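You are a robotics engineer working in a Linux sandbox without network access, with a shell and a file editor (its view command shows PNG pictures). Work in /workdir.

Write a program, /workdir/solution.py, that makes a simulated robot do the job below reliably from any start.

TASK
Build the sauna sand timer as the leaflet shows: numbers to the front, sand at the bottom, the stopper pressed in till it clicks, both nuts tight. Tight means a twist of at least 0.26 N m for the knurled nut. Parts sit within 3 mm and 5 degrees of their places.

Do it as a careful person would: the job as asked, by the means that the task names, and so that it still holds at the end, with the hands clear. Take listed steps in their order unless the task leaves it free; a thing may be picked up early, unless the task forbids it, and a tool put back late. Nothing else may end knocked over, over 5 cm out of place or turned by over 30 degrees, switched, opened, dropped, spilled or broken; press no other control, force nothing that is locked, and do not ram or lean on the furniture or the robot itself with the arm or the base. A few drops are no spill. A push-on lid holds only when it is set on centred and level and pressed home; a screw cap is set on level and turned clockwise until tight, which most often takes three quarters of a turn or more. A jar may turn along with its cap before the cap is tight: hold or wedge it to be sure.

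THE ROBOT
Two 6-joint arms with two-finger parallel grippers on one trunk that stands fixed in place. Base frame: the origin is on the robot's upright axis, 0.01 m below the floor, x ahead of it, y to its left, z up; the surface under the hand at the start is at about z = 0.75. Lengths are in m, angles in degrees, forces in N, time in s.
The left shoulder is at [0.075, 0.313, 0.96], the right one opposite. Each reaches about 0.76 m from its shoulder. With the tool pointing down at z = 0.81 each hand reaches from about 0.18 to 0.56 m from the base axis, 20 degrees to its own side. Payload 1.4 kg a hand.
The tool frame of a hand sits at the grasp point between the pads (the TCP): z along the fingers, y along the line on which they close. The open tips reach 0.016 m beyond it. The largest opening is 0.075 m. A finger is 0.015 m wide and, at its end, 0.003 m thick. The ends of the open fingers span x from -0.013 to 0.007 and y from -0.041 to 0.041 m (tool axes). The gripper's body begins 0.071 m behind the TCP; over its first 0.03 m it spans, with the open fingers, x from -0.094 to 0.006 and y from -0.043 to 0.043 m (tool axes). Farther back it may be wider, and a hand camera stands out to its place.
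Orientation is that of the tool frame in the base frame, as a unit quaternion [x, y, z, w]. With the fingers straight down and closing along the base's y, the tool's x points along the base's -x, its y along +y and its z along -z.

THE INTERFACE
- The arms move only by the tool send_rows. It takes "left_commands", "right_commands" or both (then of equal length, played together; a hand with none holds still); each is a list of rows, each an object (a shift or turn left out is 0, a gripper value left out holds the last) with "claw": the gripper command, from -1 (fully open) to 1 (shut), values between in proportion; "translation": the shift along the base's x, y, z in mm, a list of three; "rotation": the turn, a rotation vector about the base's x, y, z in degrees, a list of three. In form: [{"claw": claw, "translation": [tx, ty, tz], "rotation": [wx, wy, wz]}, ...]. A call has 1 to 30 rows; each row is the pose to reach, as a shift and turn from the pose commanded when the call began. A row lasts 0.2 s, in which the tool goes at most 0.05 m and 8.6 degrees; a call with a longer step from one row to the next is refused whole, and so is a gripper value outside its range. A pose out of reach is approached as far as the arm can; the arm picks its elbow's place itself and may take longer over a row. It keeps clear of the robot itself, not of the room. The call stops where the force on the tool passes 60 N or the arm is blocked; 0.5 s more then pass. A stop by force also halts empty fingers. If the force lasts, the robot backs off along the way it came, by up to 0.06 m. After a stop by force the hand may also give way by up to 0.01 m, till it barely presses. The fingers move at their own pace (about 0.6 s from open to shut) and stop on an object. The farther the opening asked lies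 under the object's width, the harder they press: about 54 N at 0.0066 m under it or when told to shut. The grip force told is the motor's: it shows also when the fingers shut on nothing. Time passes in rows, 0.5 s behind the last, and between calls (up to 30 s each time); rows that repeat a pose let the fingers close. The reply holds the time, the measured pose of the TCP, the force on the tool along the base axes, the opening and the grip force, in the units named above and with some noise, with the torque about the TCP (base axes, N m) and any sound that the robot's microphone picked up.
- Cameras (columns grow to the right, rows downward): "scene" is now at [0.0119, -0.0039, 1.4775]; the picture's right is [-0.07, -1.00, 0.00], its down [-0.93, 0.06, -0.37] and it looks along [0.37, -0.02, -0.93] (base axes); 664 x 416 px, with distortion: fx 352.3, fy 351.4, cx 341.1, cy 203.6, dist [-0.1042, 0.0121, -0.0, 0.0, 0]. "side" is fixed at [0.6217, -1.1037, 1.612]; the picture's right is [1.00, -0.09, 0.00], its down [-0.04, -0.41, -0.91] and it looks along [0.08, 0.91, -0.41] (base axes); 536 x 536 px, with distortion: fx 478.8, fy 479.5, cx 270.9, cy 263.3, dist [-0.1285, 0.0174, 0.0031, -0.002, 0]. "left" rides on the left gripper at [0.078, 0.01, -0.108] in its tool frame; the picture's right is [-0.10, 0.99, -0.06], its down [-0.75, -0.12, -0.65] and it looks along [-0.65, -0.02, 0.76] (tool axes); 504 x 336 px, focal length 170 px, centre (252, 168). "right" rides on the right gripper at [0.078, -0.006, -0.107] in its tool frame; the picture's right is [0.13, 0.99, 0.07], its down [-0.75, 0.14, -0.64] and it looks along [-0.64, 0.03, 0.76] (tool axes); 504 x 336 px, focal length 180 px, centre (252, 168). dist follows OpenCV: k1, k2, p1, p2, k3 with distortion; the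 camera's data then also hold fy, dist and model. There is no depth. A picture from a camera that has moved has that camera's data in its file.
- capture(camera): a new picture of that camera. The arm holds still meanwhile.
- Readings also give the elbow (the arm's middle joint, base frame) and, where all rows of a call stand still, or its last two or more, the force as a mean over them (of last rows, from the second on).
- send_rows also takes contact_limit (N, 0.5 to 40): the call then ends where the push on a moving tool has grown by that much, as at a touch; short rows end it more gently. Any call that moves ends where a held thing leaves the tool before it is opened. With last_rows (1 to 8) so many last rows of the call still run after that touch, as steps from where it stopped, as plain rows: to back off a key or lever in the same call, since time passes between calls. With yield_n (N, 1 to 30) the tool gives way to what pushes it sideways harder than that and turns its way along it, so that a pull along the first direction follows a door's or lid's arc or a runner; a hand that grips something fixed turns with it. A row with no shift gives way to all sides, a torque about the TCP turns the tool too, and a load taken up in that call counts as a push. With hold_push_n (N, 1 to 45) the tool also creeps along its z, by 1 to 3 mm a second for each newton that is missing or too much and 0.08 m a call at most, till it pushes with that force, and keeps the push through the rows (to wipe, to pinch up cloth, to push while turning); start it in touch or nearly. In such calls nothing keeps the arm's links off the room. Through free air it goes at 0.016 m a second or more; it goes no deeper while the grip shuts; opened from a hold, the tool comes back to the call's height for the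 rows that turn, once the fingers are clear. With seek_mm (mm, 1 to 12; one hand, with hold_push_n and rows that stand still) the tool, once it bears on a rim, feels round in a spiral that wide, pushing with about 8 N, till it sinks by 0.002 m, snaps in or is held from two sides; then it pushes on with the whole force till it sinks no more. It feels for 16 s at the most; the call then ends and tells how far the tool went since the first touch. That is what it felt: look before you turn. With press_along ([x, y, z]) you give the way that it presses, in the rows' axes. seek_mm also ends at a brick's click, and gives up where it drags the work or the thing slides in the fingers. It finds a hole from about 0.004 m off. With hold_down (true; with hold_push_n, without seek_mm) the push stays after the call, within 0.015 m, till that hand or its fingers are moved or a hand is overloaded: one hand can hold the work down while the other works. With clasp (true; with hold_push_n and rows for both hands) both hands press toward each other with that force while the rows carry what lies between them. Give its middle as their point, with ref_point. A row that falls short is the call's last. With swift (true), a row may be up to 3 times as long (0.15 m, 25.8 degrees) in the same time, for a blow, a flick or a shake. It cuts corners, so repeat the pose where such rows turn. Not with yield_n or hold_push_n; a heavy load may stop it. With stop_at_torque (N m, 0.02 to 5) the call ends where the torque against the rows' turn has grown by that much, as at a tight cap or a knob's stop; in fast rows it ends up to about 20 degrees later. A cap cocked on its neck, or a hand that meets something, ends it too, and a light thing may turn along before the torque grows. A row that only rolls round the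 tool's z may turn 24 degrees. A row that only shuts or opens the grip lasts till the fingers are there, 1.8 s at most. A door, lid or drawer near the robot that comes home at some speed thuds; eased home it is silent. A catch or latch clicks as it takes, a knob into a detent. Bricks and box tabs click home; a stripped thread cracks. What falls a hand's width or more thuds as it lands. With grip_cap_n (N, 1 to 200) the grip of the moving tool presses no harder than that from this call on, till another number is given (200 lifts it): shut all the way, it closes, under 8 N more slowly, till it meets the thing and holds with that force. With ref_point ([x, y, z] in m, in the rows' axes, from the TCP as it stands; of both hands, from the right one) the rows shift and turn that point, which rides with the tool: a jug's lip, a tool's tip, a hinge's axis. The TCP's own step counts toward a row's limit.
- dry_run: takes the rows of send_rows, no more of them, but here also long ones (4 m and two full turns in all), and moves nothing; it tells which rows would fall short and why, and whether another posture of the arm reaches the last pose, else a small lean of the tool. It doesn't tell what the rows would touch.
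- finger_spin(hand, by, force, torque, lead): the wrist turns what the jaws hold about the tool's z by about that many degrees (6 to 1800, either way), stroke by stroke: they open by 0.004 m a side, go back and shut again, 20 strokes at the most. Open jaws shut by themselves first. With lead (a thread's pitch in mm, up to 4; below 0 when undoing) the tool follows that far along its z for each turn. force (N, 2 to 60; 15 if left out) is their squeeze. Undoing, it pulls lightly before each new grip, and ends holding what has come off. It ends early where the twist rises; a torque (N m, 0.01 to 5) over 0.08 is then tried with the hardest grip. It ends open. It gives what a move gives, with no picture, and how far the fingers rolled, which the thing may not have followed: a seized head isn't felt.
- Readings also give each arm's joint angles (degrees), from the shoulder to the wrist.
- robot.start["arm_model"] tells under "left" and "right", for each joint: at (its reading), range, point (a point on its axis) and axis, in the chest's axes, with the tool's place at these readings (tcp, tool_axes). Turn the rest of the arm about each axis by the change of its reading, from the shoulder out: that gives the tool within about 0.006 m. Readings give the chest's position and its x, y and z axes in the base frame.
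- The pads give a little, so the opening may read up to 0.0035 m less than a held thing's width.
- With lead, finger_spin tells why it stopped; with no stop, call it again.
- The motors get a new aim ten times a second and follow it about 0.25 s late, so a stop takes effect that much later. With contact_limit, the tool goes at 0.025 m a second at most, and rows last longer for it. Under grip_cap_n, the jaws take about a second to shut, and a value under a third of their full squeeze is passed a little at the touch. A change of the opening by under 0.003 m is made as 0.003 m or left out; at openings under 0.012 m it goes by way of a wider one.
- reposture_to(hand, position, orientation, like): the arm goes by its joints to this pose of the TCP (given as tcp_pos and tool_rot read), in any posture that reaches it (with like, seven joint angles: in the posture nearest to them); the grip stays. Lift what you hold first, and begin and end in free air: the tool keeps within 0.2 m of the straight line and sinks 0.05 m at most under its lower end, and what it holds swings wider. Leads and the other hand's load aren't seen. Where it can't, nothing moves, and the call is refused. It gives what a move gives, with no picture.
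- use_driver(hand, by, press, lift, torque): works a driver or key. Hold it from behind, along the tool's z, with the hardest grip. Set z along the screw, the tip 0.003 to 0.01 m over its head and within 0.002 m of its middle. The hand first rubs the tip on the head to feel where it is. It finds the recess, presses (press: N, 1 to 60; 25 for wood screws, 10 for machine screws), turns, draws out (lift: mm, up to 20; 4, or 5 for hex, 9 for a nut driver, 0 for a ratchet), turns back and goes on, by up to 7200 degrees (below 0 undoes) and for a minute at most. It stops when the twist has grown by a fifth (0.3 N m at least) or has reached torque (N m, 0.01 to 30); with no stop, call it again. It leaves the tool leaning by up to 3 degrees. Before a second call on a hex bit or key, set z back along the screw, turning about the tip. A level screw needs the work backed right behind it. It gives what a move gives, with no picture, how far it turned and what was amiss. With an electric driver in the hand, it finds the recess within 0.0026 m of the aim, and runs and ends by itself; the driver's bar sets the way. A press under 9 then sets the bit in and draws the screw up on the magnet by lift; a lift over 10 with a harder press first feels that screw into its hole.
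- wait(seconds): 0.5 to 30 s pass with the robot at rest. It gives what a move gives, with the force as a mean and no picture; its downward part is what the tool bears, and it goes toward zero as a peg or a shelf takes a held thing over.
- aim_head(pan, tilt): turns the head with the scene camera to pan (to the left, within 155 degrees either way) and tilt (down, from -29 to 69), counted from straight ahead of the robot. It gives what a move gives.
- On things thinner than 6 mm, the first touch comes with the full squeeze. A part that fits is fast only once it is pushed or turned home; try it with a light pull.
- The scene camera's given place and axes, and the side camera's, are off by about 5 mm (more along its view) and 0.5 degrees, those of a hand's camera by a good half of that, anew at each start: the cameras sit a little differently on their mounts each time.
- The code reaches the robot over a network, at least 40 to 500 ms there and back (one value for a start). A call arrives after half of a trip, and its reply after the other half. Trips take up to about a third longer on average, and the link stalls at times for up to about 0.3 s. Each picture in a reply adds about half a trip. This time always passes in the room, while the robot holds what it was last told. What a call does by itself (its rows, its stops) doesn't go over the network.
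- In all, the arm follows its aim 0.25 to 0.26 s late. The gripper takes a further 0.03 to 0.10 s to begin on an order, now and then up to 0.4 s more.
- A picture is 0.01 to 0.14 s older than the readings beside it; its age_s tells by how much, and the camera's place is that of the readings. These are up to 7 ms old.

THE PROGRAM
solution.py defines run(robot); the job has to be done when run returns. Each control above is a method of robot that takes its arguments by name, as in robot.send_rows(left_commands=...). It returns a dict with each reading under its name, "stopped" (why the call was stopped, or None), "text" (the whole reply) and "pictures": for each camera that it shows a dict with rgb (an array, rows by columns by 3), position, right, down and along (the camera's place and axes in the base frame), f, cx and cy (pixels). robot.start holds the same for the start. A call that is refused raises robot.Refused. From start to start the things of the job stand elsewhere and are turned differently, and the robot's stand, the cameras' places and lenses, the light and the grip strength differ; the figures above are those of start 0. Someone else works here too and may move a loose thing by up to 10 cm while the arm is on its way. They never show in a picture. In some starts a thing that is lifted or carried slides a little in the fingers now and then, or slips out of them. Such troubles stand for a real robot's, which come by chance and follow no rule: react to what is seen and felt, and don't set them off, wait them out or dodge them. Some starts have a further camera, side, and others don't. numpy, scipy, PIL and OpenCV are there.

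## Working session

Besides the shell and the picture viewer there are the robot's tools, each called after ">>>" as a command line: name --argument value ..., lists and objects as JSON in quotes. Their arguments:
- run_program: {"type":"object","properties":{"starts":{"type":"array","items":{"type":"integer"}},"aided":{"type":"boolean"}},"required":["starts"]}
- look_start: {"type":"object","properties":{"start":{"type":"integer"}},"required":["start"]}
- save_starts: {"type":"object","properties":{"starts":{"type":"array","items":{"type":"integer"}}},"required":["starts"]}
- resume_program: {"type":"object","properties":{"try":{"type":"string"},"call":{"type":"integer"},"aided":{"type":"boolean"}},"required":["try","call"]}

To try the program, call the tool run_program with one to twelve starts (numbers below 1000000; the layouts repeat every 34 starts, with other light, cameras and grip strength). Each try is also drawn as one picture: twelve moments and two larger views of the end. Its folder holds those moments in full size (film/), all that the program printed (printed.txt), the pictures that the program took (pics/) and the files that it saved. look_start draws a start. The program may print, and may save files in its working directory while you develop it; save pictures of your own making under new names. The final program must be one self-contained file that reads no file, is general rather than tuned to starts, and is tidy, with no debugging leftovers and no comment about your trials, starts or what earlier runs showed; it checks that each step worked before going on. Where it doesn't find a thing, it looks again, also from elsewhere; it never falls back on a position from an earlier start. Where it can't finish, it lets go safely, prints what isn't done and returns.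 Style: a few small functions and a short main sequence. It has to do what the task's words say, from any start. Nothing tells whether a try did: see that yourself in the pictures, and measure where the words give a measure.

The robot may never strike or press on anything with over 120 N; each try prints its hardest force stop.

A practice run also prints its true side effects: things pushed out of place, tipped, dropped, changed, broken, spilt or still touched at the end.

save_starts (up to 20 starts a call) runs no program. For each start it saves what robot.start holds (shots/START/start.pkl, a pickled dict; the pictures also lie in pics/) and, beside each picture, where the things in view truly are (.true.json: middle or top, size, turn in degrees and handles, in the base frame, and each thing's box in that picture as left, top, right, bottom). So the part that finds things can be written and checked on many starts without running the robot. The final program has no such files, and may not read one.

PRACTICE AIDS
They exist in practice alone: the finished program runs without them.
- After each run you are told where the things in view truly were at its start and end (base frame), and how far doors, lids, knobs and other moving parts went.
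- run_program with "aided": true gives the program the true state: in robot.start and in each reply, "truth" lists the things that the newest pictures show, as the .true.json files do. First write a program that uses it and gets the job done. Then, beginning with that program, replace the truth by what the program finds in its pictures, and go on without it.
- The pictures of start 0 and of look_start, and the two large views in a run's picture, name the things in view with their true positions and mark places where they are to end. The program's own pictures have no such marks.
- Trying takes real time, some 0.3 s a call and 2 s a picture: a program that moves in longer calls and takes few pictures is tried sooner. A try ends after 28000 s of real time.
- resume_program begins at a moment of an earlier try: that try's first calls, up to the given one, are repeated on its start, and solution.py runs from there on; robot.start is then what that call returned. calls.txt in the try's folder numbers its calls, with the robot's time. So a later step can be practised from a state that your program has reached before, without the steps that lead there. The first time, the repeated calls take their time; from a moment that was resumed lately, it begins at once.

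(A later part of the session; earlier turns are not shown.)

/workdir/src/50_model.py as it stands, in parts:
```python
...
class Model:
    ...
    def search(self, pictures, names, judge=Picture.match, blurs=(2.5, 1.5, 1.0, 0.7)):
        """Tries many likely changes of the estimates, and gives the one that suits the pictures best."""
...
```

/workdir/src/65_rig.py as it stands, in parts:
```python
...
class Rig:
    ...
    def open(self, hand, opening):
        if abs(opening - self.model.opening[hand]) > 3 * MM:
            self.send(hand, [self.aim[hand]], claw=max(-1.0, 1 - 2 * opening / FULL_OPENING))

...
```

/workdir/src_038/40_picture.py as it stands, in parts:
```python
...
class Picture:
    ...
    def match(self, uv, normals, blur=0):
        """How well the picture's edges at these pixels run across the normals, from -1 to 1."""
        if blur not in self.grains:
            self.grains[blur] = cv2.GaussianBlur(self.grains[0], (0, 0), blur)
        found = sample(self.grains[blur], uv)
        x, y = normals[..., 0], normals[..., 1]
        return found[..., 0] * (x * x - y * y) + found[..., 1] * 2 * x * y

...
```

```bash
cd /workdir; cat > dev/brief.sh <<'E'
for s in "$@"; do d=$(ls -d /workdir/runs/*_start$s | tail -1); echo == $d; python3 - $d/log.txt <<'P'
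import sys,re
out=[];taps=0
for l in open(sys.argv[1]):
    l=l.rstrip(); b=l.split('] ',1)[-1].strip()
    if re.match(r'> (mount|tighten|straighten|press)',b): out.append('\n'+l.replace('> ','').replace(' min','m'))
    elif b.startswith('grip'): w=b.split(); out.append(f'{w[-5][0]}{w[-4]}/{float(w[-1]):.0f}')
    elif b.startswith('tap'): out.append('t')
    elif b.startswith('turned') and '(' not in b.split()[1]: out.append('.')
    elif b.startswith('SHIFTED'): out.append('SH'+re.search(r'\(.*?\)',b)[0])
    elif b.startswith('placed'): out.append(b.split(' base')[0][7:])
    elif b.startswith('TRUE'): out.append('TRUE'+b.split()[-1])
    elif b.startswith('lean '): out.append('L'+b.split()[1])
    elif b.startswith('press '): out.append(b.split()[1])
    elif re.match(r'!|TEXT|STUCK|missing|wound|stroke|Traceback|\w*Error|> (rock|prod|search|set_down)|cpu|marks|view 0',b): out.append(l[:110])
print(' '.join(out).replace('t t','tt').replace('t t','tt').replace('. .','..').replace('. .','..'))
P
done
E
sh dev/brief.sh 46 47
```

```text
== /workdir/runs/045_start46

[16] mount scale 0.5m [23] marks 1.0 0.03 l0.28/58 [38] > set_down scale [58] marks 1.0 0.15 r0.77/10 t TRUE1 True (-0.2 20.3 8.2) (0.1 0.6) 
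[91] straighten scale 3.6m L0.14 
[95] mount glass 3.8m l0.96/50 TRUE0 t TRUE0 True (-0.1 -2.9 7.5) (1.0 0.2) 
[132] mount spindle 1 5.3m r0.93/34 t TRUE0 True (55.9 -2.7 19.8) (-0.4 0.4) 
[174] mount spindle 2 7.1m l1.0/50 tt True (-55.8 -2.7 20.4) (0.1 -0.1) 
[215] mount crossbar 8.6m r0.41/51 t [250] STUCK (-0.8 -0.5 18.4) (-0.4 -0.6 0.3) t [253] STUCK (0.2 0.5 11.9) (-0.7 -1.1 -0.3) t [255] STUCK (0.2 1.5 23.2) (-1.1 -0.1 1.0) t [257] STUCK (-0.2 1.9 23.0) (-1.1 -0.2 1.3) t [261] STUCK (0.4 4.6 15.5) (0.5 0.0 2.5) t [263] STUCK (2.6 1.9 22.8) (0.3 0.3 2.3) TRUE6 t [271] STUCK (-0.3 -0.2 12.3) (-1.2 0.2 1.4) t [274] STUCK (1.3 -0.0 21.4) (-0.2 -1.0 0.8) ttttt [285] STUCK (0.4 0.2 11.6) (0.5 -0.6 -0.6) ttttttt [297] STUCK (-0.5 1.1 21.5) (0.1 0.5 0.2) tt [300] STUCK (1.6 0.8 24.3) (1.2 1.0 2.6) tttttttt [313] ! insert crossbar the crossbar doesn't go in [313] ! mount crossbar the crossbar doesn't go in 
[316] mount crossbar 14.0m tttttttttttt SH(-0.4 -4.5 -7.2) [353] ! insert crossbar the right hand can't reach there [353] ! mount crossbar the right hand can't reach there 
[356] mount crossbar 16.6m [356] ! mount crossbar there is no spotto stand the crossbar on 
[357] mount crossbar 16.9m [357] ! mount crossbar there is no spotto stand the crossbar on 
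[358] mount crossbar 17.1m [358] ! mount crossbar there is no spotto stand the crossbar on [358] Traceback (most recent call last): Traceback (most recent call last): RuntimeError: cap [358] cpu 90
== /workdir/runs/045_start47

[16] mount scale 0.5m [23] marks 1.0 0.02 l0.84/66 SH(-0.5 0.2 0.1) tt [54] STUCK (-0.4 -0.7 8.7) (-0.3 0.2 3.6) ttt [58] STUCK (-1.5 0.3 10.4) (0.1 0.8 5.8) tt TRUE0 True (0.0 20.1 7.4) (-0.0 0.2) 
[71] straighten scale 3.1m L0.13 
[74] mount glass 3.3m l0.95/50 t True (-0.2 -2.6 6.9) (0.5 0.1) 
[112] mount spindle 1 4.9m l0.93/50 t True (56.3 -2.4 20.1) (-0.1 0.0) 
[155] mount spindle 2 6.5m l0.94/50 ttttt [193] STUCK (2.2 -1.3 109.4) (-1.9 1.1 5.7) tt [202] STUCK (0.8 -0.8 109.6) (-0.2 0.9 5.5) t [205] STUCK (4.8 -1.2 109.7) (-1.3 1.0 4.4) t True (-56.3 -3.3 20.0) (-0.1 -0.0) 
[216] mount crossbar 9.6m l0.84/54 [235] ! take crossbar the left hand is held back [235] ! mount crossbar the left hand is held back 
[237] mount crossbar 10.4m [241] > search_for crossbar l0.84/54 [261] TEXT ['stopped in row 6 (left hand): the held thing leftthe tool; the commanded pose is now the measure [261] ! insert crossbar stopped in row 6 (left hand): the held thing leftthe tool; the commanded pose is now  [261] ! mount crossbar stopped in row 6 (left hand): the held thing leftthe tool; the commanded pose is now t 
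[262] mount crossbar 11.4m [266] missing crossbar -0.04 [266] > search_for crossbar SH(-2.4 -4.0 4.3) l0.93/66 t True (0.5 -2.5 120.2) (0.0 -0.3) 
[303] mount stopper 13.2m l0.99/66 t True (0.6 -2.9 128.1) (0.2 0.5) 
[339] press stopper 4 8 12 16 20 24 28 [355] TEXT ['heard: snap'] 32 
[357] mount washer 1 16.2m l0.96/60 t True (-56.5 -2.7 134.4) (-0.2 -0.7) 
[392] mount washer 2 17.7m r0.92/54 t True (55.7 -2.7 134.2) (-0.1 -0.3) 
[429] mount nut 1 19.1m l0.88/48 t TRUE6 True (-56.3 -2.6 146.9) (-0.1 0.4) 
[472] tighten nut 1 21.5m [472] stroke left 224 82.0 ... TRUE6 ....... [560] TEXT ['stopped in row 3 (left hand): the torque grew by the amount asked; the commanded pose is now the  [567] wound 10 True 0.61 0.05 140.25 
[570] mount nut 2 30.4m l1.0/66 t True (56.0 -2.4 146.5) (-0.1 0.0) 
[607] tighten nut 2 32.1m [607] stroke left 224 82.0 ... TRUE6 ...... TRUE6 . [701] TEXT ['stopped in row 7 (left hand): the torque grew by the amount asked; the commanded pose is now the  [705] wound 10 False 0.02 0.04 140.33 [712] TEXT ['stopped in row 8 (left hand): the held thing leftthe tool; the commanded pose is now the measure [715] wound 11 False 0.04 0.04 140.33 [725] TEXT ['stopped in row 13 (left hand): the held thing leftthe tool; the commanded pose is now the measur [729] wound 12 False 0.01 0.04 139.1 [735] TEXT ['stopped in row 13 (left hand): the torque grew by the amount asked; the commanded pose is now the [738] wound 13 True 0.59 0.04 139.1 
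[741] straighten scale 41.2m L4.87 [745] > prod_scale L4.82 L4.97 L5.29 L4.64 TRUE5 L4.03 TRUE0 L0.21 L-0.22 [771] cpu 104
```

```bash
cd /workdir; ls; ls dev src runs | head -150; wc -l src/*.py
```

```text
dev
old
pics
runs
shots
solution.py
src
src_038
start0
summ.py
summ2.py
dev:
a5.py
a5b.py
brief.sh
build.py
c.py
cal.py
cal2.py
dbg.py
e1.py
ed.py
err.py
fing.py
fing2.py
gaps.py
geom.py
jerr.py
jerr2.py
kin.py
kp.py
lib.py
m1.py
m1c.py
m2.py
m3.py
m4.py
mont.py
par.json
path.py
pnp.py
reach.py
rect.py
sfm.py
show.py
slim.py
t1.py
t2.py
t3.py
t4.py
t5.py
t6.py
t7.py
t_bar.py
t_board.py
t_cb.py
t_cb2.py
t_conf.py
t_face.py
t_find.py
t_plan.py
t_prod.py
tr.py
u.py
x1.py
x2.py
x3.py
x4.py
x5.py
xlib.py
zoom.py

runs:
018_start28
018_start29
019_start28
019_start29
020_start29
021_start28
022_start28
023_start28
024_start28
025_start28
026_start28
027_start28
028_start28
030_start1
030_start28
037_start28
038_start1
038_start28
039_start1
039_start28
040_start1
040_start28
041_start1
042_start28
043_start1
044_start28
045_start46
045_start47
a_1
a_28
b_1
b_28

src:
00_head.py
10_arm.py
20_shape.py
30_kit.py
40_picture.py
50_model.py
55_find.py
60_room.py
65_rig.py
70_survey.py
75_plan.py
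80_steps.py
85_finish.py
87_scale.py
90_run.py
   95 src/00_head.py
   50 src/10_arm.py
  112 src/20_shape.py
   96 src/30_kit.py
   86 src/40_picture.py
  293 src/50_model.py
  154 src/55_find.py
  123 src/60_room.py
  167 src/65_rig.py
   55 src/70_survey.py
  242 src/75_plan.py
  290 src/80_steps.py
   95 src/85_finish.py
   74 src/87_scale.py
   66 src/90_run.py
 1998 total
```

```bash
cd /workdir; cat src/00_head.py src/10_arm.py src/20_shape.py src/30_kit.py
```

```text
"""Builds the sauna sand timer: scale, glass, spindles, crossbar, stopper, washers, nuts.

The arms' readings are some degrees off, so the program keeps a model of the kit and of
these errors, and fits it to the edges in every picture. Each part is looked at before it
is taken, in the hand above its place, and again after it is let go.
"""
import contextlib
import copy
import itertools
import re
from collections import namedtuple
from functools import cached_property
from operator import itemgetter

import cv2
import numpy as np
from scipy.spatial import ConvexHull, KDTree
from scipy.spatial.transform import Rotation

MM = 1e-3
DEG = np.pi / 180
UP = np.array([0.0, 0.0, 1.0])
HANDS = ("left", "right")
SIDE = {"left": 1, "right": -1}
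OTHER = {"left": "right", "right": "left"}
score_of = itemgetter(0)


class Trouble(Exception):
    """A step did not work out."""


# ---------------------------------------------------------------- poses

def unit(v):
    return v / np.maximum(np.linalg.norm(v, axis=-1, keepdims=True), 1e-12)


def pose(at=(0, 0, 0), axes=None):
    T = np.eye(4)
    T[:3, 3] = at
    if axes is not None:
        T[:3, :3] = axes
    return T


def turn(axis, angle):
    """The pose that turns about the x (0), y (1) or z (2) axis."""
    T = np.eye(4)
    i, j = (axis + 1) % 3, (axis + 2) % 3
    T[i, i] = T[j, j] = np.cos(angle)
    T[j, i] = np.sin(angle)
    T[i, j] = -T[j, i]
    return T


def inverse(T):
    return pose(-T[:3, :3].T @ T[:3, 3], T[:3, :3].T)


def carry(T, points):
    return np.asarray(points) @ T[:3, :3].T + T[:3, 3]


def lifted(T, height):
    return pose(UP * height) @ T


def from_step(step):
    return pose(step[:3], Rotation.from_rotvec(step[3:]).as_matrix())


def to_step(T):
    return np.append(T[:3, 3], Rotation.from_matrix(T[:3, :3]).as_rotvec())


def turn_between(A, B):
    """The rotation vector, in the outer frame, that takes A's axes to B's."""
    return Rotation.from_matrix(B[:3, :3] @ A[:3, :3].T).as_rotvec()


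def between(A, B, share):
    axes = Rotation.from_rotvec(turn_between(A, B) * share).as_matrix() @ A[:3, :3]
    return pose(A[:3, 3] + share * (B[:3, 3] - A[:3, 3]), axes)


def heading(T):
    return np.arctan2(T[1, 0], T[0, 0])


def tool_pose(at, yaw, pitch):
    """A tool that points along the yaw and `pitch` below level, its fingers side by side."""
    return pose(at) @ turn(2, yaw) @ turn(1, np.pi / 2 + pitch)


# ---------------------------------------------------------------- the arms' geometry

JOINT_LOW = np.array([-148, -88, 2, -88, 2, -118]) * DEG
JOINT_HIGH = np.array([173, 118, 175, 88, 178, 118]) * DEG
SHOULDER_OUT, UPPER_ARM, FOREARM, ELBOW_RISE, WRIST = 0.02, 0.264, 0.245, 0.06, 0.074
WRIST_TO_TCP = np.array([0.044, 0.0, 0.1663])
FULL_OPENING = 0.075


def arm_root(hand):
    return np.array([0.06, 0.3 * SIDE[hand], 0.96])


def arm_frames(hand, q):
    """The tool's pose, and each joint's point and axis."""
    s = SIDE[hand]
    links = ((arm_root(hand), 2, -s, 0), ((SHOULDER_OUT, 0, 0), 1, 1, 0),
             ((0, 0, UPPER_ARM), 1, 1, np.pi / 2), ((FOREARM, 0, ELBOW_RISE), 1, 1, 0),
             ((WRIST, 0, 0), 2, s, np.pi / 2), ((0, 0, 0), 0, -s, 0))
    T, points, axes = np.eye(4), [], []
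    for angle, (offset, axis, sign, zero) in zip(q, links):
        T = T @ pose(offset) @ turn(axis, sign * (angle - zero))
        points.append(T[:3, 3])
        axes.append(sign * T[:3, axis])
    return T @ turn(1, np.pi / 2) @ pose(WRIST_TO_TCP), np.array(points), np.array(axes)


def corner_angle(a, b, opposite):
    return np.arccos(max(-1, min(1, (a * a + b * b - opposite * opposite) / (2 * a * b))))


def joint_angles(hand, T):
    """The joint angles for a tool pose, and how much of the arm's length is left over."""
    s, z = SIDE[hand], T[:3, 2]
    wrist = carry(T, -WRIST_TO_TCP) - arm_root(hand)
    swing = np.arctan2(wrist[1], wrist[0])
    ahead, beside = turn(2, swing)[:3, :2].T
    pitch = np.arctan2(-z[2], z @ ahead)
    lean = np.arcsin(np.clip(z @ beside, -1, 1))
    out = wrist @ ahead - SHOULDER_OUT - WRIST * np.cos(pitch)
    rise = wrist[2] + WRIST * np.sin(pitch)
    a, b, d = UPPER_ARM, np.hypot(FOREARM, ELBOW_RISE), np.hypot(out, rise)
    shoulder = np.arctan2(out, rise) - corner_angle(a, d, b)
    elbow = np.pi - corner_angle(a, b, d) + np.arctan2(ELBOW_RISE, FOREARM)
    y = (turn(2, swing) @ turn(1, pitch) @ turn(2, lean))[:3, :3].T @ T[:3, 1]
    q = [-s * swing, shoulder, elbow, pitch - shoulder - elbow + np.pi / 2,
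         np.pi / 2 + s * lean, -s * np.arctan2(y[2], y[1])]
    return np.array(q), a + b - d


# ---------------------------------------------------------------- shapes

class Shape:
    """A rigid thing as points on its edges and as convex solids. Sizes are given in mm."""

    def __init__(self, spacing=2.0):
        self.spacing = spacing
        self.points, self.runs, self.faces = np.zeros((0, 3)), np.zeros((0, 3)), np.zeros((0, 2, 3))
        self.sharp = np.zeros(0, bool)
        self.solids = []

    def edges(self, starts, ends, faces, sharp=True, spacing=None):
        starts, ends = np.asarray(starts, float), np.asarray(ends, float)
        lengths = np.linalg.norm(ends - starts, axis=1)
        counts = np.maximum(1, np.round(lengths / (spacing or self.spacing))).astype(int)
        edge = np.repeat(np.arange(len(starts)), counts)
        runs = (ends - starts)[edge] / counts[edge, None]
        steps = np.concatenate([np.arange(n) + 0.5 for n in counts])
        self.points = np.vstack([self.points, (starts[edge] + runs * steps[:, None]) * MM])
        self.runs = np.vstack([self.runs, runs * MM])
        self.faces = np.vstack([self.faces, np.broadcast_to(faces, (len(starts), 2, 3))[edge]])
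        self.sharp = np.append(self.sharp, np.full(len(edge), sharp))
        return self

    def solid(self, corners):
        hull = ConvexHull(np.asarray(corners) * MM)
        self.solids.append((hull.points[hull.vertices], np.unique(hull.equations.round(6), axis=0)))
        return self

    def hull(self, corners, sharp=True, spacing=None):
        hull = ConvexHull(corners)
        ends, faces = [], []
        for i, neighbours in enumerate(hull.neighbors):
            for corner, j in enumerate(neighbours):
                pair = hull.equations[[i, j], :3]
                if i < j and pair[0] @ pair[1] < 0.99999:
                    ends.append(hull.points[np.delete(hull.simplices[i], corner)])
                    faces.append(pair)
        ends = np.array(ends)
        return self.edges(ends[:, 0], ends[:, 1], faces, sharp, spacing).solid(corners)

    def box(self, length, width, low, high, at=(0, 0), spacing=None):
        return self.hull(np.vstack([oblong(length, width, z, at) for z in (low, high)]), True, spacing)

    def outline(self, corners, spacing=None):
        """The rim of a hole or patch on a face that looks up."""
        return self.edges(corners, np.roll(corners, -1, 0), [UP, UP], True, spacing)

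    def turned(self, profile, at=(0, 0), sides=32, opaque=True):
        """A body of revolution from (radius, height) pairs, foot first."""
        rings = [circle(r, z, at, sides) for r, z in profile]
        outward = unit(circle(1, 0, sides=sides) + np.roll(circle(1, 0, sides=sides), -1, 0))
        slopes = unit(np.diff([(0, profile[0][1]), *profile, (0, profile[-1][1])], axis=0))
        normals = [outward * dz - UP * dr for dr, dz in slopes]
        for i, ring in enumerate(rings):
            self.edges(ring, np.roll(ring, -1, 0), np.stack(normals[i:i + 2], 1),
                       slopes[i] @ slopes[i + 1] < 0.5)
        for low, high, normal in zip(rings, rings[1:], normals[1:]):
            if high[0, 2] > low[0, 2]:
                self.edges(low, high, np.stack([np.roll(normal, 1, 0), normal], 1), False)
                if opaque:
                    self.solid(np.vstack([low[::2], high[::2]]))
        return self

    def gaps(self, points):
        """How far the points lie outside the solids at least."""
        return np.min([beyond(planes, points) for _, planes in self.solids], 0)

    @cached_property
    def corners(self):
        return np.vstack([corners for corners, _ in self.solids])

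    @cached_property
    def bounds(self):
        """The planes of the box round the whole thing."""
        points = np.vstack([self.points, self.corners])
        return np.column_stack([np.vstack([np.eye(3), -np.eye(3)]), np.append(-points.max(0), points.min(0))])

    @cached_property
    def middle(self):
        return (self.points.min(0) + self.points.max(0)) / 2

    @cached_property
    def filling(self):
        """Points inside the solids."""
        step = 2.5 * self.spacing * MM
        lines = [np.linspace(low, high, int((high - low) / step) + 2)[1:-1]
                 for low, high in zip(self.corners.min(0), self.corners.max(0))]
        grid = np.stack(np.meshgrid(*lines), -1).reshape(-1, 3)
        return grid[self.gaps(grid) < -1.5 * MM]

    @cached_property
    def cloud(self):
        """Points that stand for the whole thing where room is checked."""
        points = np.vstack([self.corners, self.points, self.filling])
        return points[np.unique((points / (2 * self.spacing * MM)).round(), axis=0, return_index=True)[1]]


def beyond(planes, points):
    return (planes[:, :3] @ points.T + planes[:, 3:]).max(0)


def circle(radius, z, at=(0, 0), sides=32):
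    a = np.arange(sides) * 2 * np.pi / sides
    return np.column_stack([at[0] + radius * np.cos(a), at[1] + radius * np.sin(a), np.full(sides, z)])


def oblong(length, width, z, at=(0, 0)):
    return np.array([(at[0] + i * length / 2, at[1] + j * width / 2, z)
                     for i, j in ((-1, -1), (1, -1), (1, 1), (-1, 1))])


# ---------------------------------------------------------------- the kit and the hands
# Sizes in mm for a kit of size 1. Each thing's frame sits in the middle of its foot;
# on the board and the base, x runs to the robot's right and y away from it.

RODS = ((-56, -3), (56, -3))
SEAT, SLOT = (0, -3), (0, 20.2)
BASE_TOP, ROD_TOP = 20, 146.4
JIG, GLASS_HOLDER, SCALE_HOLDER = (0, 33.5), (-190, 90.5), (-300, 90.5)
SPINDLE_PEGS, WASHER_PEGS, RAILS = ((-290, -50), (-190, -50)), ((240, 0), (310, 0)), ((210, 97), (280, 97))


def mirrored(half):
    """A whole profile from its lower half."""
    return half + [(r, 2 * half[-1][1] - z) for r, z in half[-2::-1]]


def board_shape():
    board = Shape(3).outline(oblong(711.4, 311.4, 0))
    for side in (1, -1):
        board.box(12, 46, 0, 8.7, (side * 81.7, JIG[1]))
        for row in (1, -1):
            board.box(40, 12, 0, 8.7, (side * 55, JIG[1] + row * 37.7))
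    for spindle_peg, washer_peg, rail in zip(SPINDLE_PEGS, WASHER_PEGS, RAILS):
        board.turned([(3.6, 0), (3.6, 30)], spindle_peg, 16).turned([(7, 0), (7, 8)], washer_peg, 16)
        board.box(10, 60, 0, 8, rail)
    return board.box(50, 50, 0, 15.9, GLASS_HOLDER).box(70, 30, 0, 15.8, SCALE_HOLDER)


def base_shape():
    base = Shape(1.5).box(150, 62, 0, BASE_TOP)
    for rod in RODS:
        base.turned([(3.95, BASE_TOP), (3.95, ROD_TOP - 2.6), (3.1, ROD_TOP)], rod, 24)
    return base.outline(circle(13.55, BASE_TOP, SEAT)).outline(oblong(50.9, 6, BASE_TOP, SLOT))


def crossbar_shape():
    crossbar = Shape(1.5).box(150, 44, 0, 14).outline(circle(13.9, 14)).outline(circle(19.2, 14))
    crossbar.solids.clear()
    for side in (1, -1):
        crossbar.outline(circle(4.6, 14, (side * 56, 0)))
        for length, width, at in ((62, 44, (side * 44, 0)), (28, 8, (0, side * 18))):
            crossbar.solid(np.vstack([oblong(length, width, z, at) for z in (0, 14)]))
    return crossbar


def finger_shape(side):
    finger, mirror = Shape(), np.array([1, side, 1])
    for line in ([(7.3, 0, 14), (7.3, 1.7, 12.6), (7.1, 6.3, -12.2), (7.9, 12.5, -29.2), (7.8, 20.6, -48.2)],
                 [(10.3, 20, -54.2), (12.6, 18.8, -60.2)],
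                 [(-4.6, 0, 15.8), (-18.6, 0, -0.2), (-31.6, 0, -21.2), (-39.9, 0, -34.2)]):
        finger.edges(line[:-1] * mirror, line[1:] * mirror, [(1, 0, 0), (1, 0, 0)])
    finger.solid([(7.3, 0, 14), (7.3, 2, 13), (-4.6, 0, 15.8), (-4.6, 2, 15.8), (-18.6, 0, 0),
                  (7.3, 0, -13), (7.3, 6.5, -13), (-27, 0, -13), (-27, 6.5, -13)] * mirror)
    return finger.solid([(7.3, 0, -11), (7.3, 6, -11), (-25, 0, -11), (-25, 6, -11), (8, 21, -50),
                         (11, 0, -71), (11, 20, -71), (-75, 0, -71), (-75, 24, -71)] * mirror)


def palm_shape():
    palm = Shape(4).box(102, 96, -101, -71, (-44, 0))
    return palm.hull(np.vstack([circle(34, z, (-44, 0), 8) for z in (-100, -200)]))


def camera_shape():
    return Shape(3).box(32, 46, -135, -100, (88, 0)).box(100, 30, -145, -115, (40, 0))


def leaflet_shape():
    """The room in which the leaflet may stand behind the board."""
    return Shape(8).hull([(x, y, z) for x in (-300, 300) for y, z in ((195, 0), (265, 255), (300, 255), (300, 0))])


SPINDLE = Shape(1.5).turned(mirrored([(10.5, 0), (10.5, 11.8), (8.15, 16.2), (10.44, 21), (8.66, 27.3),
                                      (10.41, 40), (10.5, 50)])).outline(circle(4.4, 100))
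WASHER = Shape(1.2).turned([(12, 0), (12, 4.3)]).outline(circle(4.4, 4.3))
NUT = Shape(1.2).turned([(13, 0), (13, 13), (11.4, 15.4), (5.5, 18)])
KIT = {
    "mat": Shape(3).outline(oblong(711.4, 311.4, 0)),
    "board": board_shape(),
    "base": base_shape(),
    "scale": Shape(1.5).box(50, 5, 0, 106),
    "glass": Shape(1.5).turned([(12.3, 1.5), (12.3, 36.3)])
                       .turned(mirrored([(13, 0), (13, 40.2), (6.7, 52), (2.9, 58)]), opaque=False),
    "spindle 1": SPINDLE, "spindle 2": SPINDLE,
    "crossbar": crossbar_shape(),
    "stopper": Shape(1.5).turned([(12.6, 0), (13.3, 7), (17, 7), (17, 19.8), (13.8, 23)]),
    "washer 1": WASHER, "washer 2": WASHER,
    "nut 1": NUT, "nut 2": NUT,
}
PINCH, FINGERTIP = pose((0, 0, 0.008)), pose((0.007, 0, 0.014))
FINGER = {side: finger_shape(side) for side in (1, -1)}
FINGERS = {f"{hand} finger {side}": (hand, side) for hand in HANDS for side in (1, -1)}
PALM, CAMERA, LEAFLET = palm_shape(), camera_shape(), leaflet_shape()
CHEST = Shape(8).box(40, 800, 860, 960, (140, 0))
SHAPES = {**KIT, **{name: FINGER[side] for name, (_, side) in FINGERS.items()}, "left": PALM, "right": PALM}
```

```bash
cd /workdir; cat src/40_picture.py src/50_model.py
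```

```text
# ---------------------------------------------------------------- pictures

def sample(image, uv):
    """The image's values at any array of pixel positions."""
    flat = uv.reshape(-1, 2).astype(np.float32)
    grid = np.resize(flat, (len(flat) // 1024 + 1, 1024, 2))
    values = cv2.remap(image, grid, None, cv2.INTER_LINEAR, borderMode=cv2.BORDER_REPLICATE)
    return values.reshape(-1, *image.shape[2:])[:len(flat)].reshape(uv.shape[:-1] + image.shape[2:])


class Picture:
    """One picture with its lens, and its edges."""

    def __init__(self, camera, shot):
        self.camera = camera
        self.rgb = shot["rgb"].astype(np.float32)
        self.size = np.array(self.rgb.shape[1::-1])
        axes = Rotation.from_matrix(np.column_stack([shot["right"], shot["down"], shot["along"]]))
        self.told_pose = pose(shot["position"], axes.as_matrix())
        self.focal = np.array([shot["f"], shot.get("fy", shot["f"])])
        self.centre = np.array([shot["cx"], shot["cy"]]) - 0.5
        self.distortion = shot.get("dist")
        self.smooth = cv2.GaussianBlur(self.rgb, (0, 0), 0.6)
        self.grains = {0: self.edge_directions()}
        red, green, blue = np.log(self.smooth + 8).transpose(2, 0, 1)
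        self.tint = np.dstack([red - green, blue - green, green])

    def edge_directions(self):
        """Per pixel, the doubled angle of the edge as a vector that is 1 long at a clear edge."""
        light = cv2.GaussianBlur(self.rgb.mean(2), (0, 0), 2)[..., None] + 40
        gx, gy = (cv2.Scharr(self.smooth, -1, *d) / 32 / light for d in ((1, 0), (0, 1)))
        xx, yy, xy = (gx * gx).sum(2), (gy * gy).sum(2), (gx * gy).sum(2)
        grain = np.dstack([xx - yy, 2 * xy]) / (xx + yy + 0.05 ** 2)[..., None]
        grain[[0, -1]] = grain[:, [0, -1]] = 0
        return grain

    def project(self, points):
        """Pixels of points that are given in the camera's frame."""
        flat = points[..., :2] / np.maximum(points[..., 2:], 1e-3)
        if self.distortion is not None:
            k1, k2, p1, p2, k3 = self.distortion
            x, y = flat[..., :1], flat[..., 1:]
            r = x * x + y * y
            flat = (flat * (1 + k1 * r + k2 * r ** 2 + k3 * r ** 3 + 2 * p1 * y + 2 * p2 * x)
                    + r * [p2, p1])
        return flat * self.focal + self.centre

    def rays(self, uv):
        flat = (np.asarray(uv, float).reshape(-1, 2) - self.centre) / self.focal
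        if self.distortion is not None:
            flat = cv2.undistortPoints(flat[:, None], np.eye(3), np.array(self.distortion, float))[:, 0]
        return np.column_stack([flat, np.ones(len(flat))])

    def shows(self, uv, margin=3):
        return ((uv > margin) & (uv < self.size - 1 - margin)).all(-1)

    def match(self, uv, normals, blur=0):
        """How well the picture's edges at these pixels run across the normals, from -1 to 1."""
        if blur not in self.grains:
            self.grains[blur] = cv2.GaussianBlur(self.grains[0], (0, 0), blur)
        found = sample(self.grains[blur], uv)
        x, y = normals[..., 0], normals[..., 1]
        return found[..., 0] * (x * x - y * y) + found[..., 1] * 2 * x * y

    def mat_edge(self, uv, normals, blur):
        """How much cooler the colour is on the mat's side of these pixels than on the table's."""
        warmth = cv2.GaussianBlur(self.tint[..., 0].clip(-0.15, 0.25), (0, 0), blur)
        return 3 * (sample(warmth, uv - normals * blur) - sample(warmth, uv + normals * blur))

    def edges_across(self, uv, normals, reach, count=4):
        """The clearest edges along each normal: their offsets in pixels, and their strengths."""
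        steps = np.arange(-reach - 1, reach + 1.1, 0.5)
        lines = uv[:, None] + steps[:, None] * normals[:, None]
        along = (normals[:, ::-1] * [1, -1])[:, None]
        colours = sum(sample(self.smooth, lines + shift * along) for shift in (-0.8, 0, 0.8)) / 3
        slope = np.linalg.norm(colours[:, 2:] - colours[:, :-2], axis=2)
        before, peak, after = slope[:, :-2], slope[:, 1:-1], slope[:, 2:]
        offsets = steps[2:-2] + 0.25 * (after - before) / np.maximum(2 * peak - before - after, 1e-6)
        contrast = peak / (colours[:, 2:-2].mean(2) + 40)
        strengths = (np.clip(self.match(lines[:, 2:-2], normals[:, None]), 0, 1) ** 2
                     * contrast / (contrast + 0.1) * ((peak > before) & (peak >= after)))
        best = np.argsort(-strengths, axis=1)[:, :count]
        return (np.clip(np.take_along_axis(offsets, best, 1), -2 * reach, 2 * reach),
                np.take_along_axis(strengths, best, 1))


# ---------------------------------------------------------------- the model of the scene

JOINT_ZERO_DOUBT = np.array([0.4, 0.3, 0.4, 1.6, 1.6, 2.5]) * DEG
JOINT_PLAY = np.array([0.15, 0.1, 0.12, 0.18, 0.18, 0.18]) * DEG
BACKLASH = np.array([0.15, 0, 0, 0, 0.05, 0.05]) * DEG
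PLAY_MEMORY = 1.5 * DEG
EDGE_NOISE = 0.6

Outline = namedtuple("Outline", "picture name points uv normals outward")


def doubt(across, up, tilt, yaw):
    """The standard deviations of a pose, from mm and degrees."""
    return np.array([across * MM, across * MM, up * MM, tilt * DEG, tilt * DEG, yaw * DEG])


def adjoint(T):
    """Takes a small shift and turn in a frame's own axes to the same motion in the outer frame."""
    A = np.zeros((6, 6))
    A[:3, :3] = A[3:, 3:] = T[:3, :3]
    A[:3, 3:] = np.cross(T[:3, 3], T[:3, :3].T).T
    return A


def blocked(eye, points, planes):
    """Which of the lines of sight from the eye to the points pass through a convex solid."""
    start = planes[:, :3] @ eye + planes[:, 3] + 0.5 * MM
    change = (points - eye) @ planes[:, :3].T
    crossing = -start / np.where(np.abs(change) < 1e-12, 1e-12, change)
    enter = np.where(change < 0, crossing, 0).max(1)
    leave = np.where(change < 0, 1, crossing).min(1)
    return np.maximum(enter, 0) < np.minimum(leave, 1)


def crowded(outline):
    """Which points lie on inner edges that run too close beside others to be told from them."""
    offsets, normals = outline.uv - outline.uv[:, None], outline.normals
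    across, along = (np.einsum("ijk,ik->ij", offsets, way) for way in (normals, normals[:, ::-1] * [1, -1]))
    across = np.where(outline.outward[:, None], across * outline.outward[:, None], np.abs(across))
    return ((np.abs(normals @ normals.T) > 0.85) & (np.abs(along) < 1.5) & (across > 0.3) & (across < 3)).any(1)


def without(outline, dropped):
    return Outline(*outline[:2], *(part[~dropped] for part in outline[2:]))


class Model:
    """Where all things are, and how far the readings are off, with their joint covariance.

    Every thing has a pose in the frame of its parent: the board, the base, or a hand.
    """

    def __init__(self):
        self.slots, self.values, self.parents = {}, {}, {}
        self.spread = np.zeros((0, 0))
        self.joints, self.backlash, self.opening, self.mat_tint = {}, {}, {}, {}
        self.put("size", np.array([0.96]), [0.04])
        self.put("scene", np.eye(4), doubt(5, 5, 0.5, 0.5) * [1, 1, 1.5, 1, 1, 1])
        for hand in HANDS:
            self.put(hand + " root", pose(arm_root(hand)) @ turn(1, -0.9 * DEG), doubt(6, 3, 0.5, 0.2))
            self.put(hand + " zeros", np.zeros(6), JOINT_ZERO_DOUBT)
            self.put(hand, np.eye(4), doubt(1, 1, 0.3, 0.3), hand + " wrist")
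            self.put(hand + " play", np.zeros(6), JOINT_PLAY)

    @property
    def size(self):
        return self.values["size"][0]

    def put(self, name, value, doubts, parent=None):
        """Sets an estimate afresh."""
        if name not in self.slots:
            self.slots[name] = slice(len(self.spread), len(self.spread) + len(doubts))
            self.spread = np.pad(self.spread, (0, len(doubts)))
        slot = self.slots[name]
        self.spread[slot] = self.spread[:, slot] = 0
        self.values[name], self.parents[name] = value, parent
        self.loosen(name, doubts)

    def loosen(self, name, doubts):
        slot = self.slots[name]
        self.spread[slot, slot] += np.diag(np.square(doubts))

    def unsettle(self, name, doubts):
        """Allows for a part having shifted along its parent's axes; if it is held, about the fingers' ends."""
        T = self.values[name]
        change = adjoint(inverse(T) @ (PINCH if self.parents[name] in HANDS else pose(T[:3, 3]))) * doubts
        self.spread[self.slots[name], self.slots[name]] += change @ change.T

    def turn_round(self, name):
        """Swaps a thing's front and back."""
        signs = np.ones(len(self.spread))
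        signs[self.slots[name]] = (-1, -1, 1, -1, -1, 1)
        self.values[name], self.spread = self.values[name] @ turn(2, np.pi), self.spread * np.outer(signs, signs)

    def read(self, hand, told, opening):
        """Takes in a hand's readings. The farther its joints went, the less is known of their play."""
        joints = joint_angles(hand, told)[0]
        moved = joints - self.joints.get(hand, joints)
        self.backlash[hand] = (self.backlash.get(hand, 0) - moved).clip(-BACKLASH, BACKLASH)
        kept = np.exp(-np.abs(moved) / PLAY_MEMORY)
        slot = self.slots[hand + " play"]
        self.values[hand + " play"] = self.values[hand + " play"] * kept
        self.spread[slot] *= kept[:, None]
        self.spread[:, slot] *= kept
        self.loosen(hand + " play", JOINT_PLAY * np.sqrt(1 - kept ** 2))
        self.joints[hand], self.opening[hand] = joints, opening

    def joint_errors(self, hand):
        return self.values[hand + " zeros"] + self.values[hand + " play"] + self.backlash[hand]

    def root_error(self, hand):
        return self.values[hand + " root"] @ pose(-arm_root(hand))

    def joints_for(self, hand, T):
        """The joint readings at which the hand truly has this pose, and the arm's length left over."""
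        joints, spare = joint_angles(hand, inverse(self.root_error(hand)) @ T @ inverse(self.values[hand]))
        return joints - self.joint_errors(hand), spare

    def hand_at(self, hand, joints):
        """The hand's true pose at these joint readings."""
        T = arm_frames(hand, joints + self.joint_errors(hand))[0]
        return self.root_error(hand) @ T @ self.values[hand]

    def frame(self, name):
        """A thing's pose in the robot's frame, and how each estimate would move it."""
        motion = np.zeros((6, len(self.spread)))
        if name is None:
            return np.eye(4), motion
        if name.endswith(" wrist"):
            hand = name.split()[0]
            root, motion = self.root_error(hand), self.frame(hand + " root")[1]
            T, points, axes = arm_frames(hand, self.joints[hand] + self.joint_errors(hand))
            screws = adjoint(root) @ np.vstack([np.cross(points, axes).T, axes.T])
            motion[:, self.slots[hand + " zeros"]] = motion[:, self.slots[hand + " play"]] = screws
            return root @ T, motion
        if name == "mat":
            return self.frame("board")
        if name in FINGERS:
            hand, side = FINGERS[name]
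            T, motion = self.frame(hand)
            return T @ pose((0, side * self.opening[hand] / 2, 0)), motion
        T, motion = self.frame(self.parents[name])
        T = T @ self.values[name]
        motion[:, self.slots[name]] = adjoint(T)
        return T, motion

    def where(self, name, seen_from=None):
        return inverse(self.frame(seen_from)[0]) @ self.frame(name)[0]

    def hang(self, name, parent):
        """Lets a thing ride with another parent from where it is now."""
        (T, motion), (frame, frame_motion) = self.frame(name), self.frame(parent)
        change = np.eye(len(self.spread))
        change[self.slots[name]] = adjoint(inverse(T)) @ (motion - frame_motion)
        self.spread = change @ self.spread @ change.T
        self.values[name], self.parents[name] = inverse(frame) @ T, parent

    def camera_frame(self, picture):
        if picture.camera in HANDS:
            return self.frame(picture.camera + " lens")
        T = picture.told_pose @ self.values["scene"]
        motion = np.zeros((6, len(self.spread)))
        motion[:, self.slots["scene"]] = adjoint(T)
        return T, motion

    def scale_of(self, name):
        return self.size if name in KIT else 1.0

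    def things(self):
        return [name for name in SHAPES if name in self.values or name in FINGERS]

    def hidden(self, eye, points, ignore=()):
        """Which points cannot be seen from the eye."""
        hidden = np.zeros(len(points), bool)
        for name in set(self.things()) - set(ignore):
            T, scale = inverse(self.where(name)), self.scale_of(name)
            local_eye, local = carry(T, eye) / scale, carry(T, points) / scale
            near = np.flatnonzero(blocked(local_eye, local, SHAPES[name].bounds))
            for _, planes in SHAPES[name].solids if len(near) else ():
                hidden[near] |= blocked(local_eye, local[near], planes)
        return hidden

    def outline(self, picture, name, T, most=400):
        """The edges that a thing shows when it stands at T in the camera's frame."""
        shape, scale = SHAPES[name], self.scale_of(name)
        points = shape.points * scale
        facing = np.einsum("nij,nj->ni", shape.faces, inverse(T)[:3, 3] - points) > 0
        rim = facing[:, 0] != facing[:, 1]
        index = np.flatnonzero(rim | shape.sharp & facing[:, 0])
        seen = carry(T, points[index])
        uv = picture.project(seen)
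        runs = (picture.project(carry(T, points[index] + shape.runs[index] * scale / 100)) - uv) * 100
        lengths = np.linalg.norm(runs, axis=1) * (picture.shows(uv) & (seen[:, 2] > 0.02))
        spacing = max(2.0, lengths.sum() / most)
        chosen = np.diff(np.cumsum(lengths) // spacing, prepend=0) > 0
        index, uv, normals = index[chosen], uv[chosen], unit(runs[chosen])[:, ::-1] * [1, -1]
        past = picture.project(carry(T, points[index] + shape.faces[index].sum(1) * 0.1 * MM)) - uv
        outward = np.sign((past * normals).sum(1)) * rim[index]
        return Outline(picture, name, shape.points[index], uv, normals, outward)

    def outlines(self, pictures, names):
        """The visible edges of these things as they are thought to stand."""
        poses, visible = [self.where(name) for name in names], []
        for picture in pictures:
            camera = self.camera_frame(picture)[0]
            found = [self.outline(picture, name, inverse(camera) @ T) for name, T in zip(names, poses)]
            points = [carry(T, o.points * self.scale_of(o.name)) for o, T in zip(found, poses)]
            hidden = self.hidden(camera[:3, 3], np.vstack(points))
            hidden = np.split(hidden, np.cumsum([len(p) for p in points])[:-1])
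            visible += [without(o, h) for o, h in zip(found, hidden) if (~h).sum() > 5]
        return visible

    def pixels(self, outline, directions):
        """Where an outline's points show now, and how each estimate moves them along the directions."""
        picture = outline.picture
        (camera, camera_motion), (T, motion) = self.camera_frame(picture), self.frame(outline.name)
        points = carry(T, outline.points * self.scale_of(outline.name))
        seen = carry(inverse(camera), points)
        uv = picture.project(seen)
        slopes = np.column_stack([((picture.project(seen + axis * 1e-6) - uv) * directions).sum(1) * 1e6
                                  for axis in camera[:3, :3]])
        rows = np.hstack([slopes, np.cross(points, slopes)]) @ (motion - camera_motion)
        if outline.name in KIT:
            rows[:, self.slots["size"]] = (slopes @ T[:3, :3] * outline.points).sum(1, keepdims=True)
        return uv, rows

    def shift(self, values, step):
        """Sets the estimates to these values, changed by the step."""
        self.values = {name: value + step[self.slots[name]] if value.ndim == 1
                       else value @ from_step(step[self.slots[name]]) for name, value in values.items()}

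    def evidence(self, outline, edges, blur):
        """The normal equations that pull an outline onto the picture's edges near it."""
        offsets, strengths = edges
        uv, rows = self.pixels(outline, outline.normals)
        misses = offsets - ((uv - outline.uv) * outline.normals).sum(1, keepdims=True)
        pulls = strengths * np.exp(-0.5 * (misses / blur) ** 2)
        miss = (pulls * misses).sum(1) / (pulls.sum(1) + 1e-9)
        weights = pulls.sum(1) / (pulls.sum(1) + 0.15) / max(blur / 2, EDGE_NOISE) ** 2
        # Blur and light shift and swell a whole outline a little, which says nothing of its place.
        loose = np.column_stack([outline.normals * 0.15, outline.outward * 0.3])
        both = np.column_stack([rows, miss])
        cross = (loose.T * weights) @ both
        sums = (both.T * weights) @ both - cross.T @ np.linalg.solve(
            np.eye(3) + (loose.T * weights) @ loose, cross)
        return sums[:-1, :-1], sums[:-1, -1]

    def fit(self, pictures, names, blurs=(2.0, 1.4, 1.0, 0.8, 0.7), step=None):
        """Brings the estimates in line with the edges that these things show in the pictures."""
        before, count = dict(self.values), len(self.spread)
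        step = np.zeros(count) if step is None else step
        self.shift(before, step)
        outlines = [without(o, crowded(o)) for o in self.outlines(pictures, names)]
        if not outlines:
            return
        edges = [o.picture.edges_across(o.uv, o.normals, 2.5 * blurs[0] + 1) for o in outlines]
        for blur in np.repeat(blurs, 2):
            parts = [self.evidence(o, e, blur) for o, e in zip(outlines, edges)]
            stiffness, pull = sum(p[0] for p in parts), sum(p[1] for p in parts)
            spread = np.linalg.solve(np.eye(count) + self.spread @ stiffness, self.spread)
            step = spread @ (pull + stiffness @ step)
            self.shift(before, step)
        self.spread = (spread + spread.T) / 2

    def search(self, pictures, names, judge=Picture.match, blurs=(2.5, 1.5, 1.0, 0.7)):
        """Tries many likely changes of the estimates, and gives the one that suits the pictures best."""
        outlines = self.outlines(pictures, names)
        if not outlines:
            return np.zeros(len(self.spread))
        every = sum(len(o.uv) for o in outlines) // 250 + 1
        uv, normals, slopes, sources = (np.concatenate(parts)[::every] for parts in zip(*(
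            (o.uv, o.normals, np.stack([self.pixels(o, way[None])[1] for way in np.eye(2)], 1),
             np.full(len(o.uv), pictures.index(o.picture))) for o in outlines)))
        sizes, ways = np.linalg.eigh(self.spread)
        root = ways * np.sqrt(sizes.clip(0))
        shifts, gains, mixes = np.linalg.svd(slopes.reshape(-1, len(root)) @ root, full_matrices=False)
        best, dice = np.zeros((1, 6)), np.random.default_rng(0)
        for scatter, blur, count in zip((1, 0.4, 0.15, 0.06), blurs, (2000, 600, 400, 300)):
            tries = best[dice.integers(len(best), size=count)] + dice.normal(size=(count, 6)) * scatter
            tries = np.vstack([best, tries])
            moved = uv + (tries @ (shifts * gains)[:, :6].T).reshape(len(tries), -1, 2)
            scores = sum(judge(pictures[i], moved[:, sources == i], normals[sources == i], blur).sum(1)
                         for i in set(sources)) / len(uv)
            best = tries[np.argsort(0.002 * (tries ** 2).sum(1) - scores)[:15]]
        return root @ mixes[:6].T @ best[0]

    def copy(self):
        return copy.deepcopy(self)

    def adopt(self, other):
        vars(self).update(vars(other))
```

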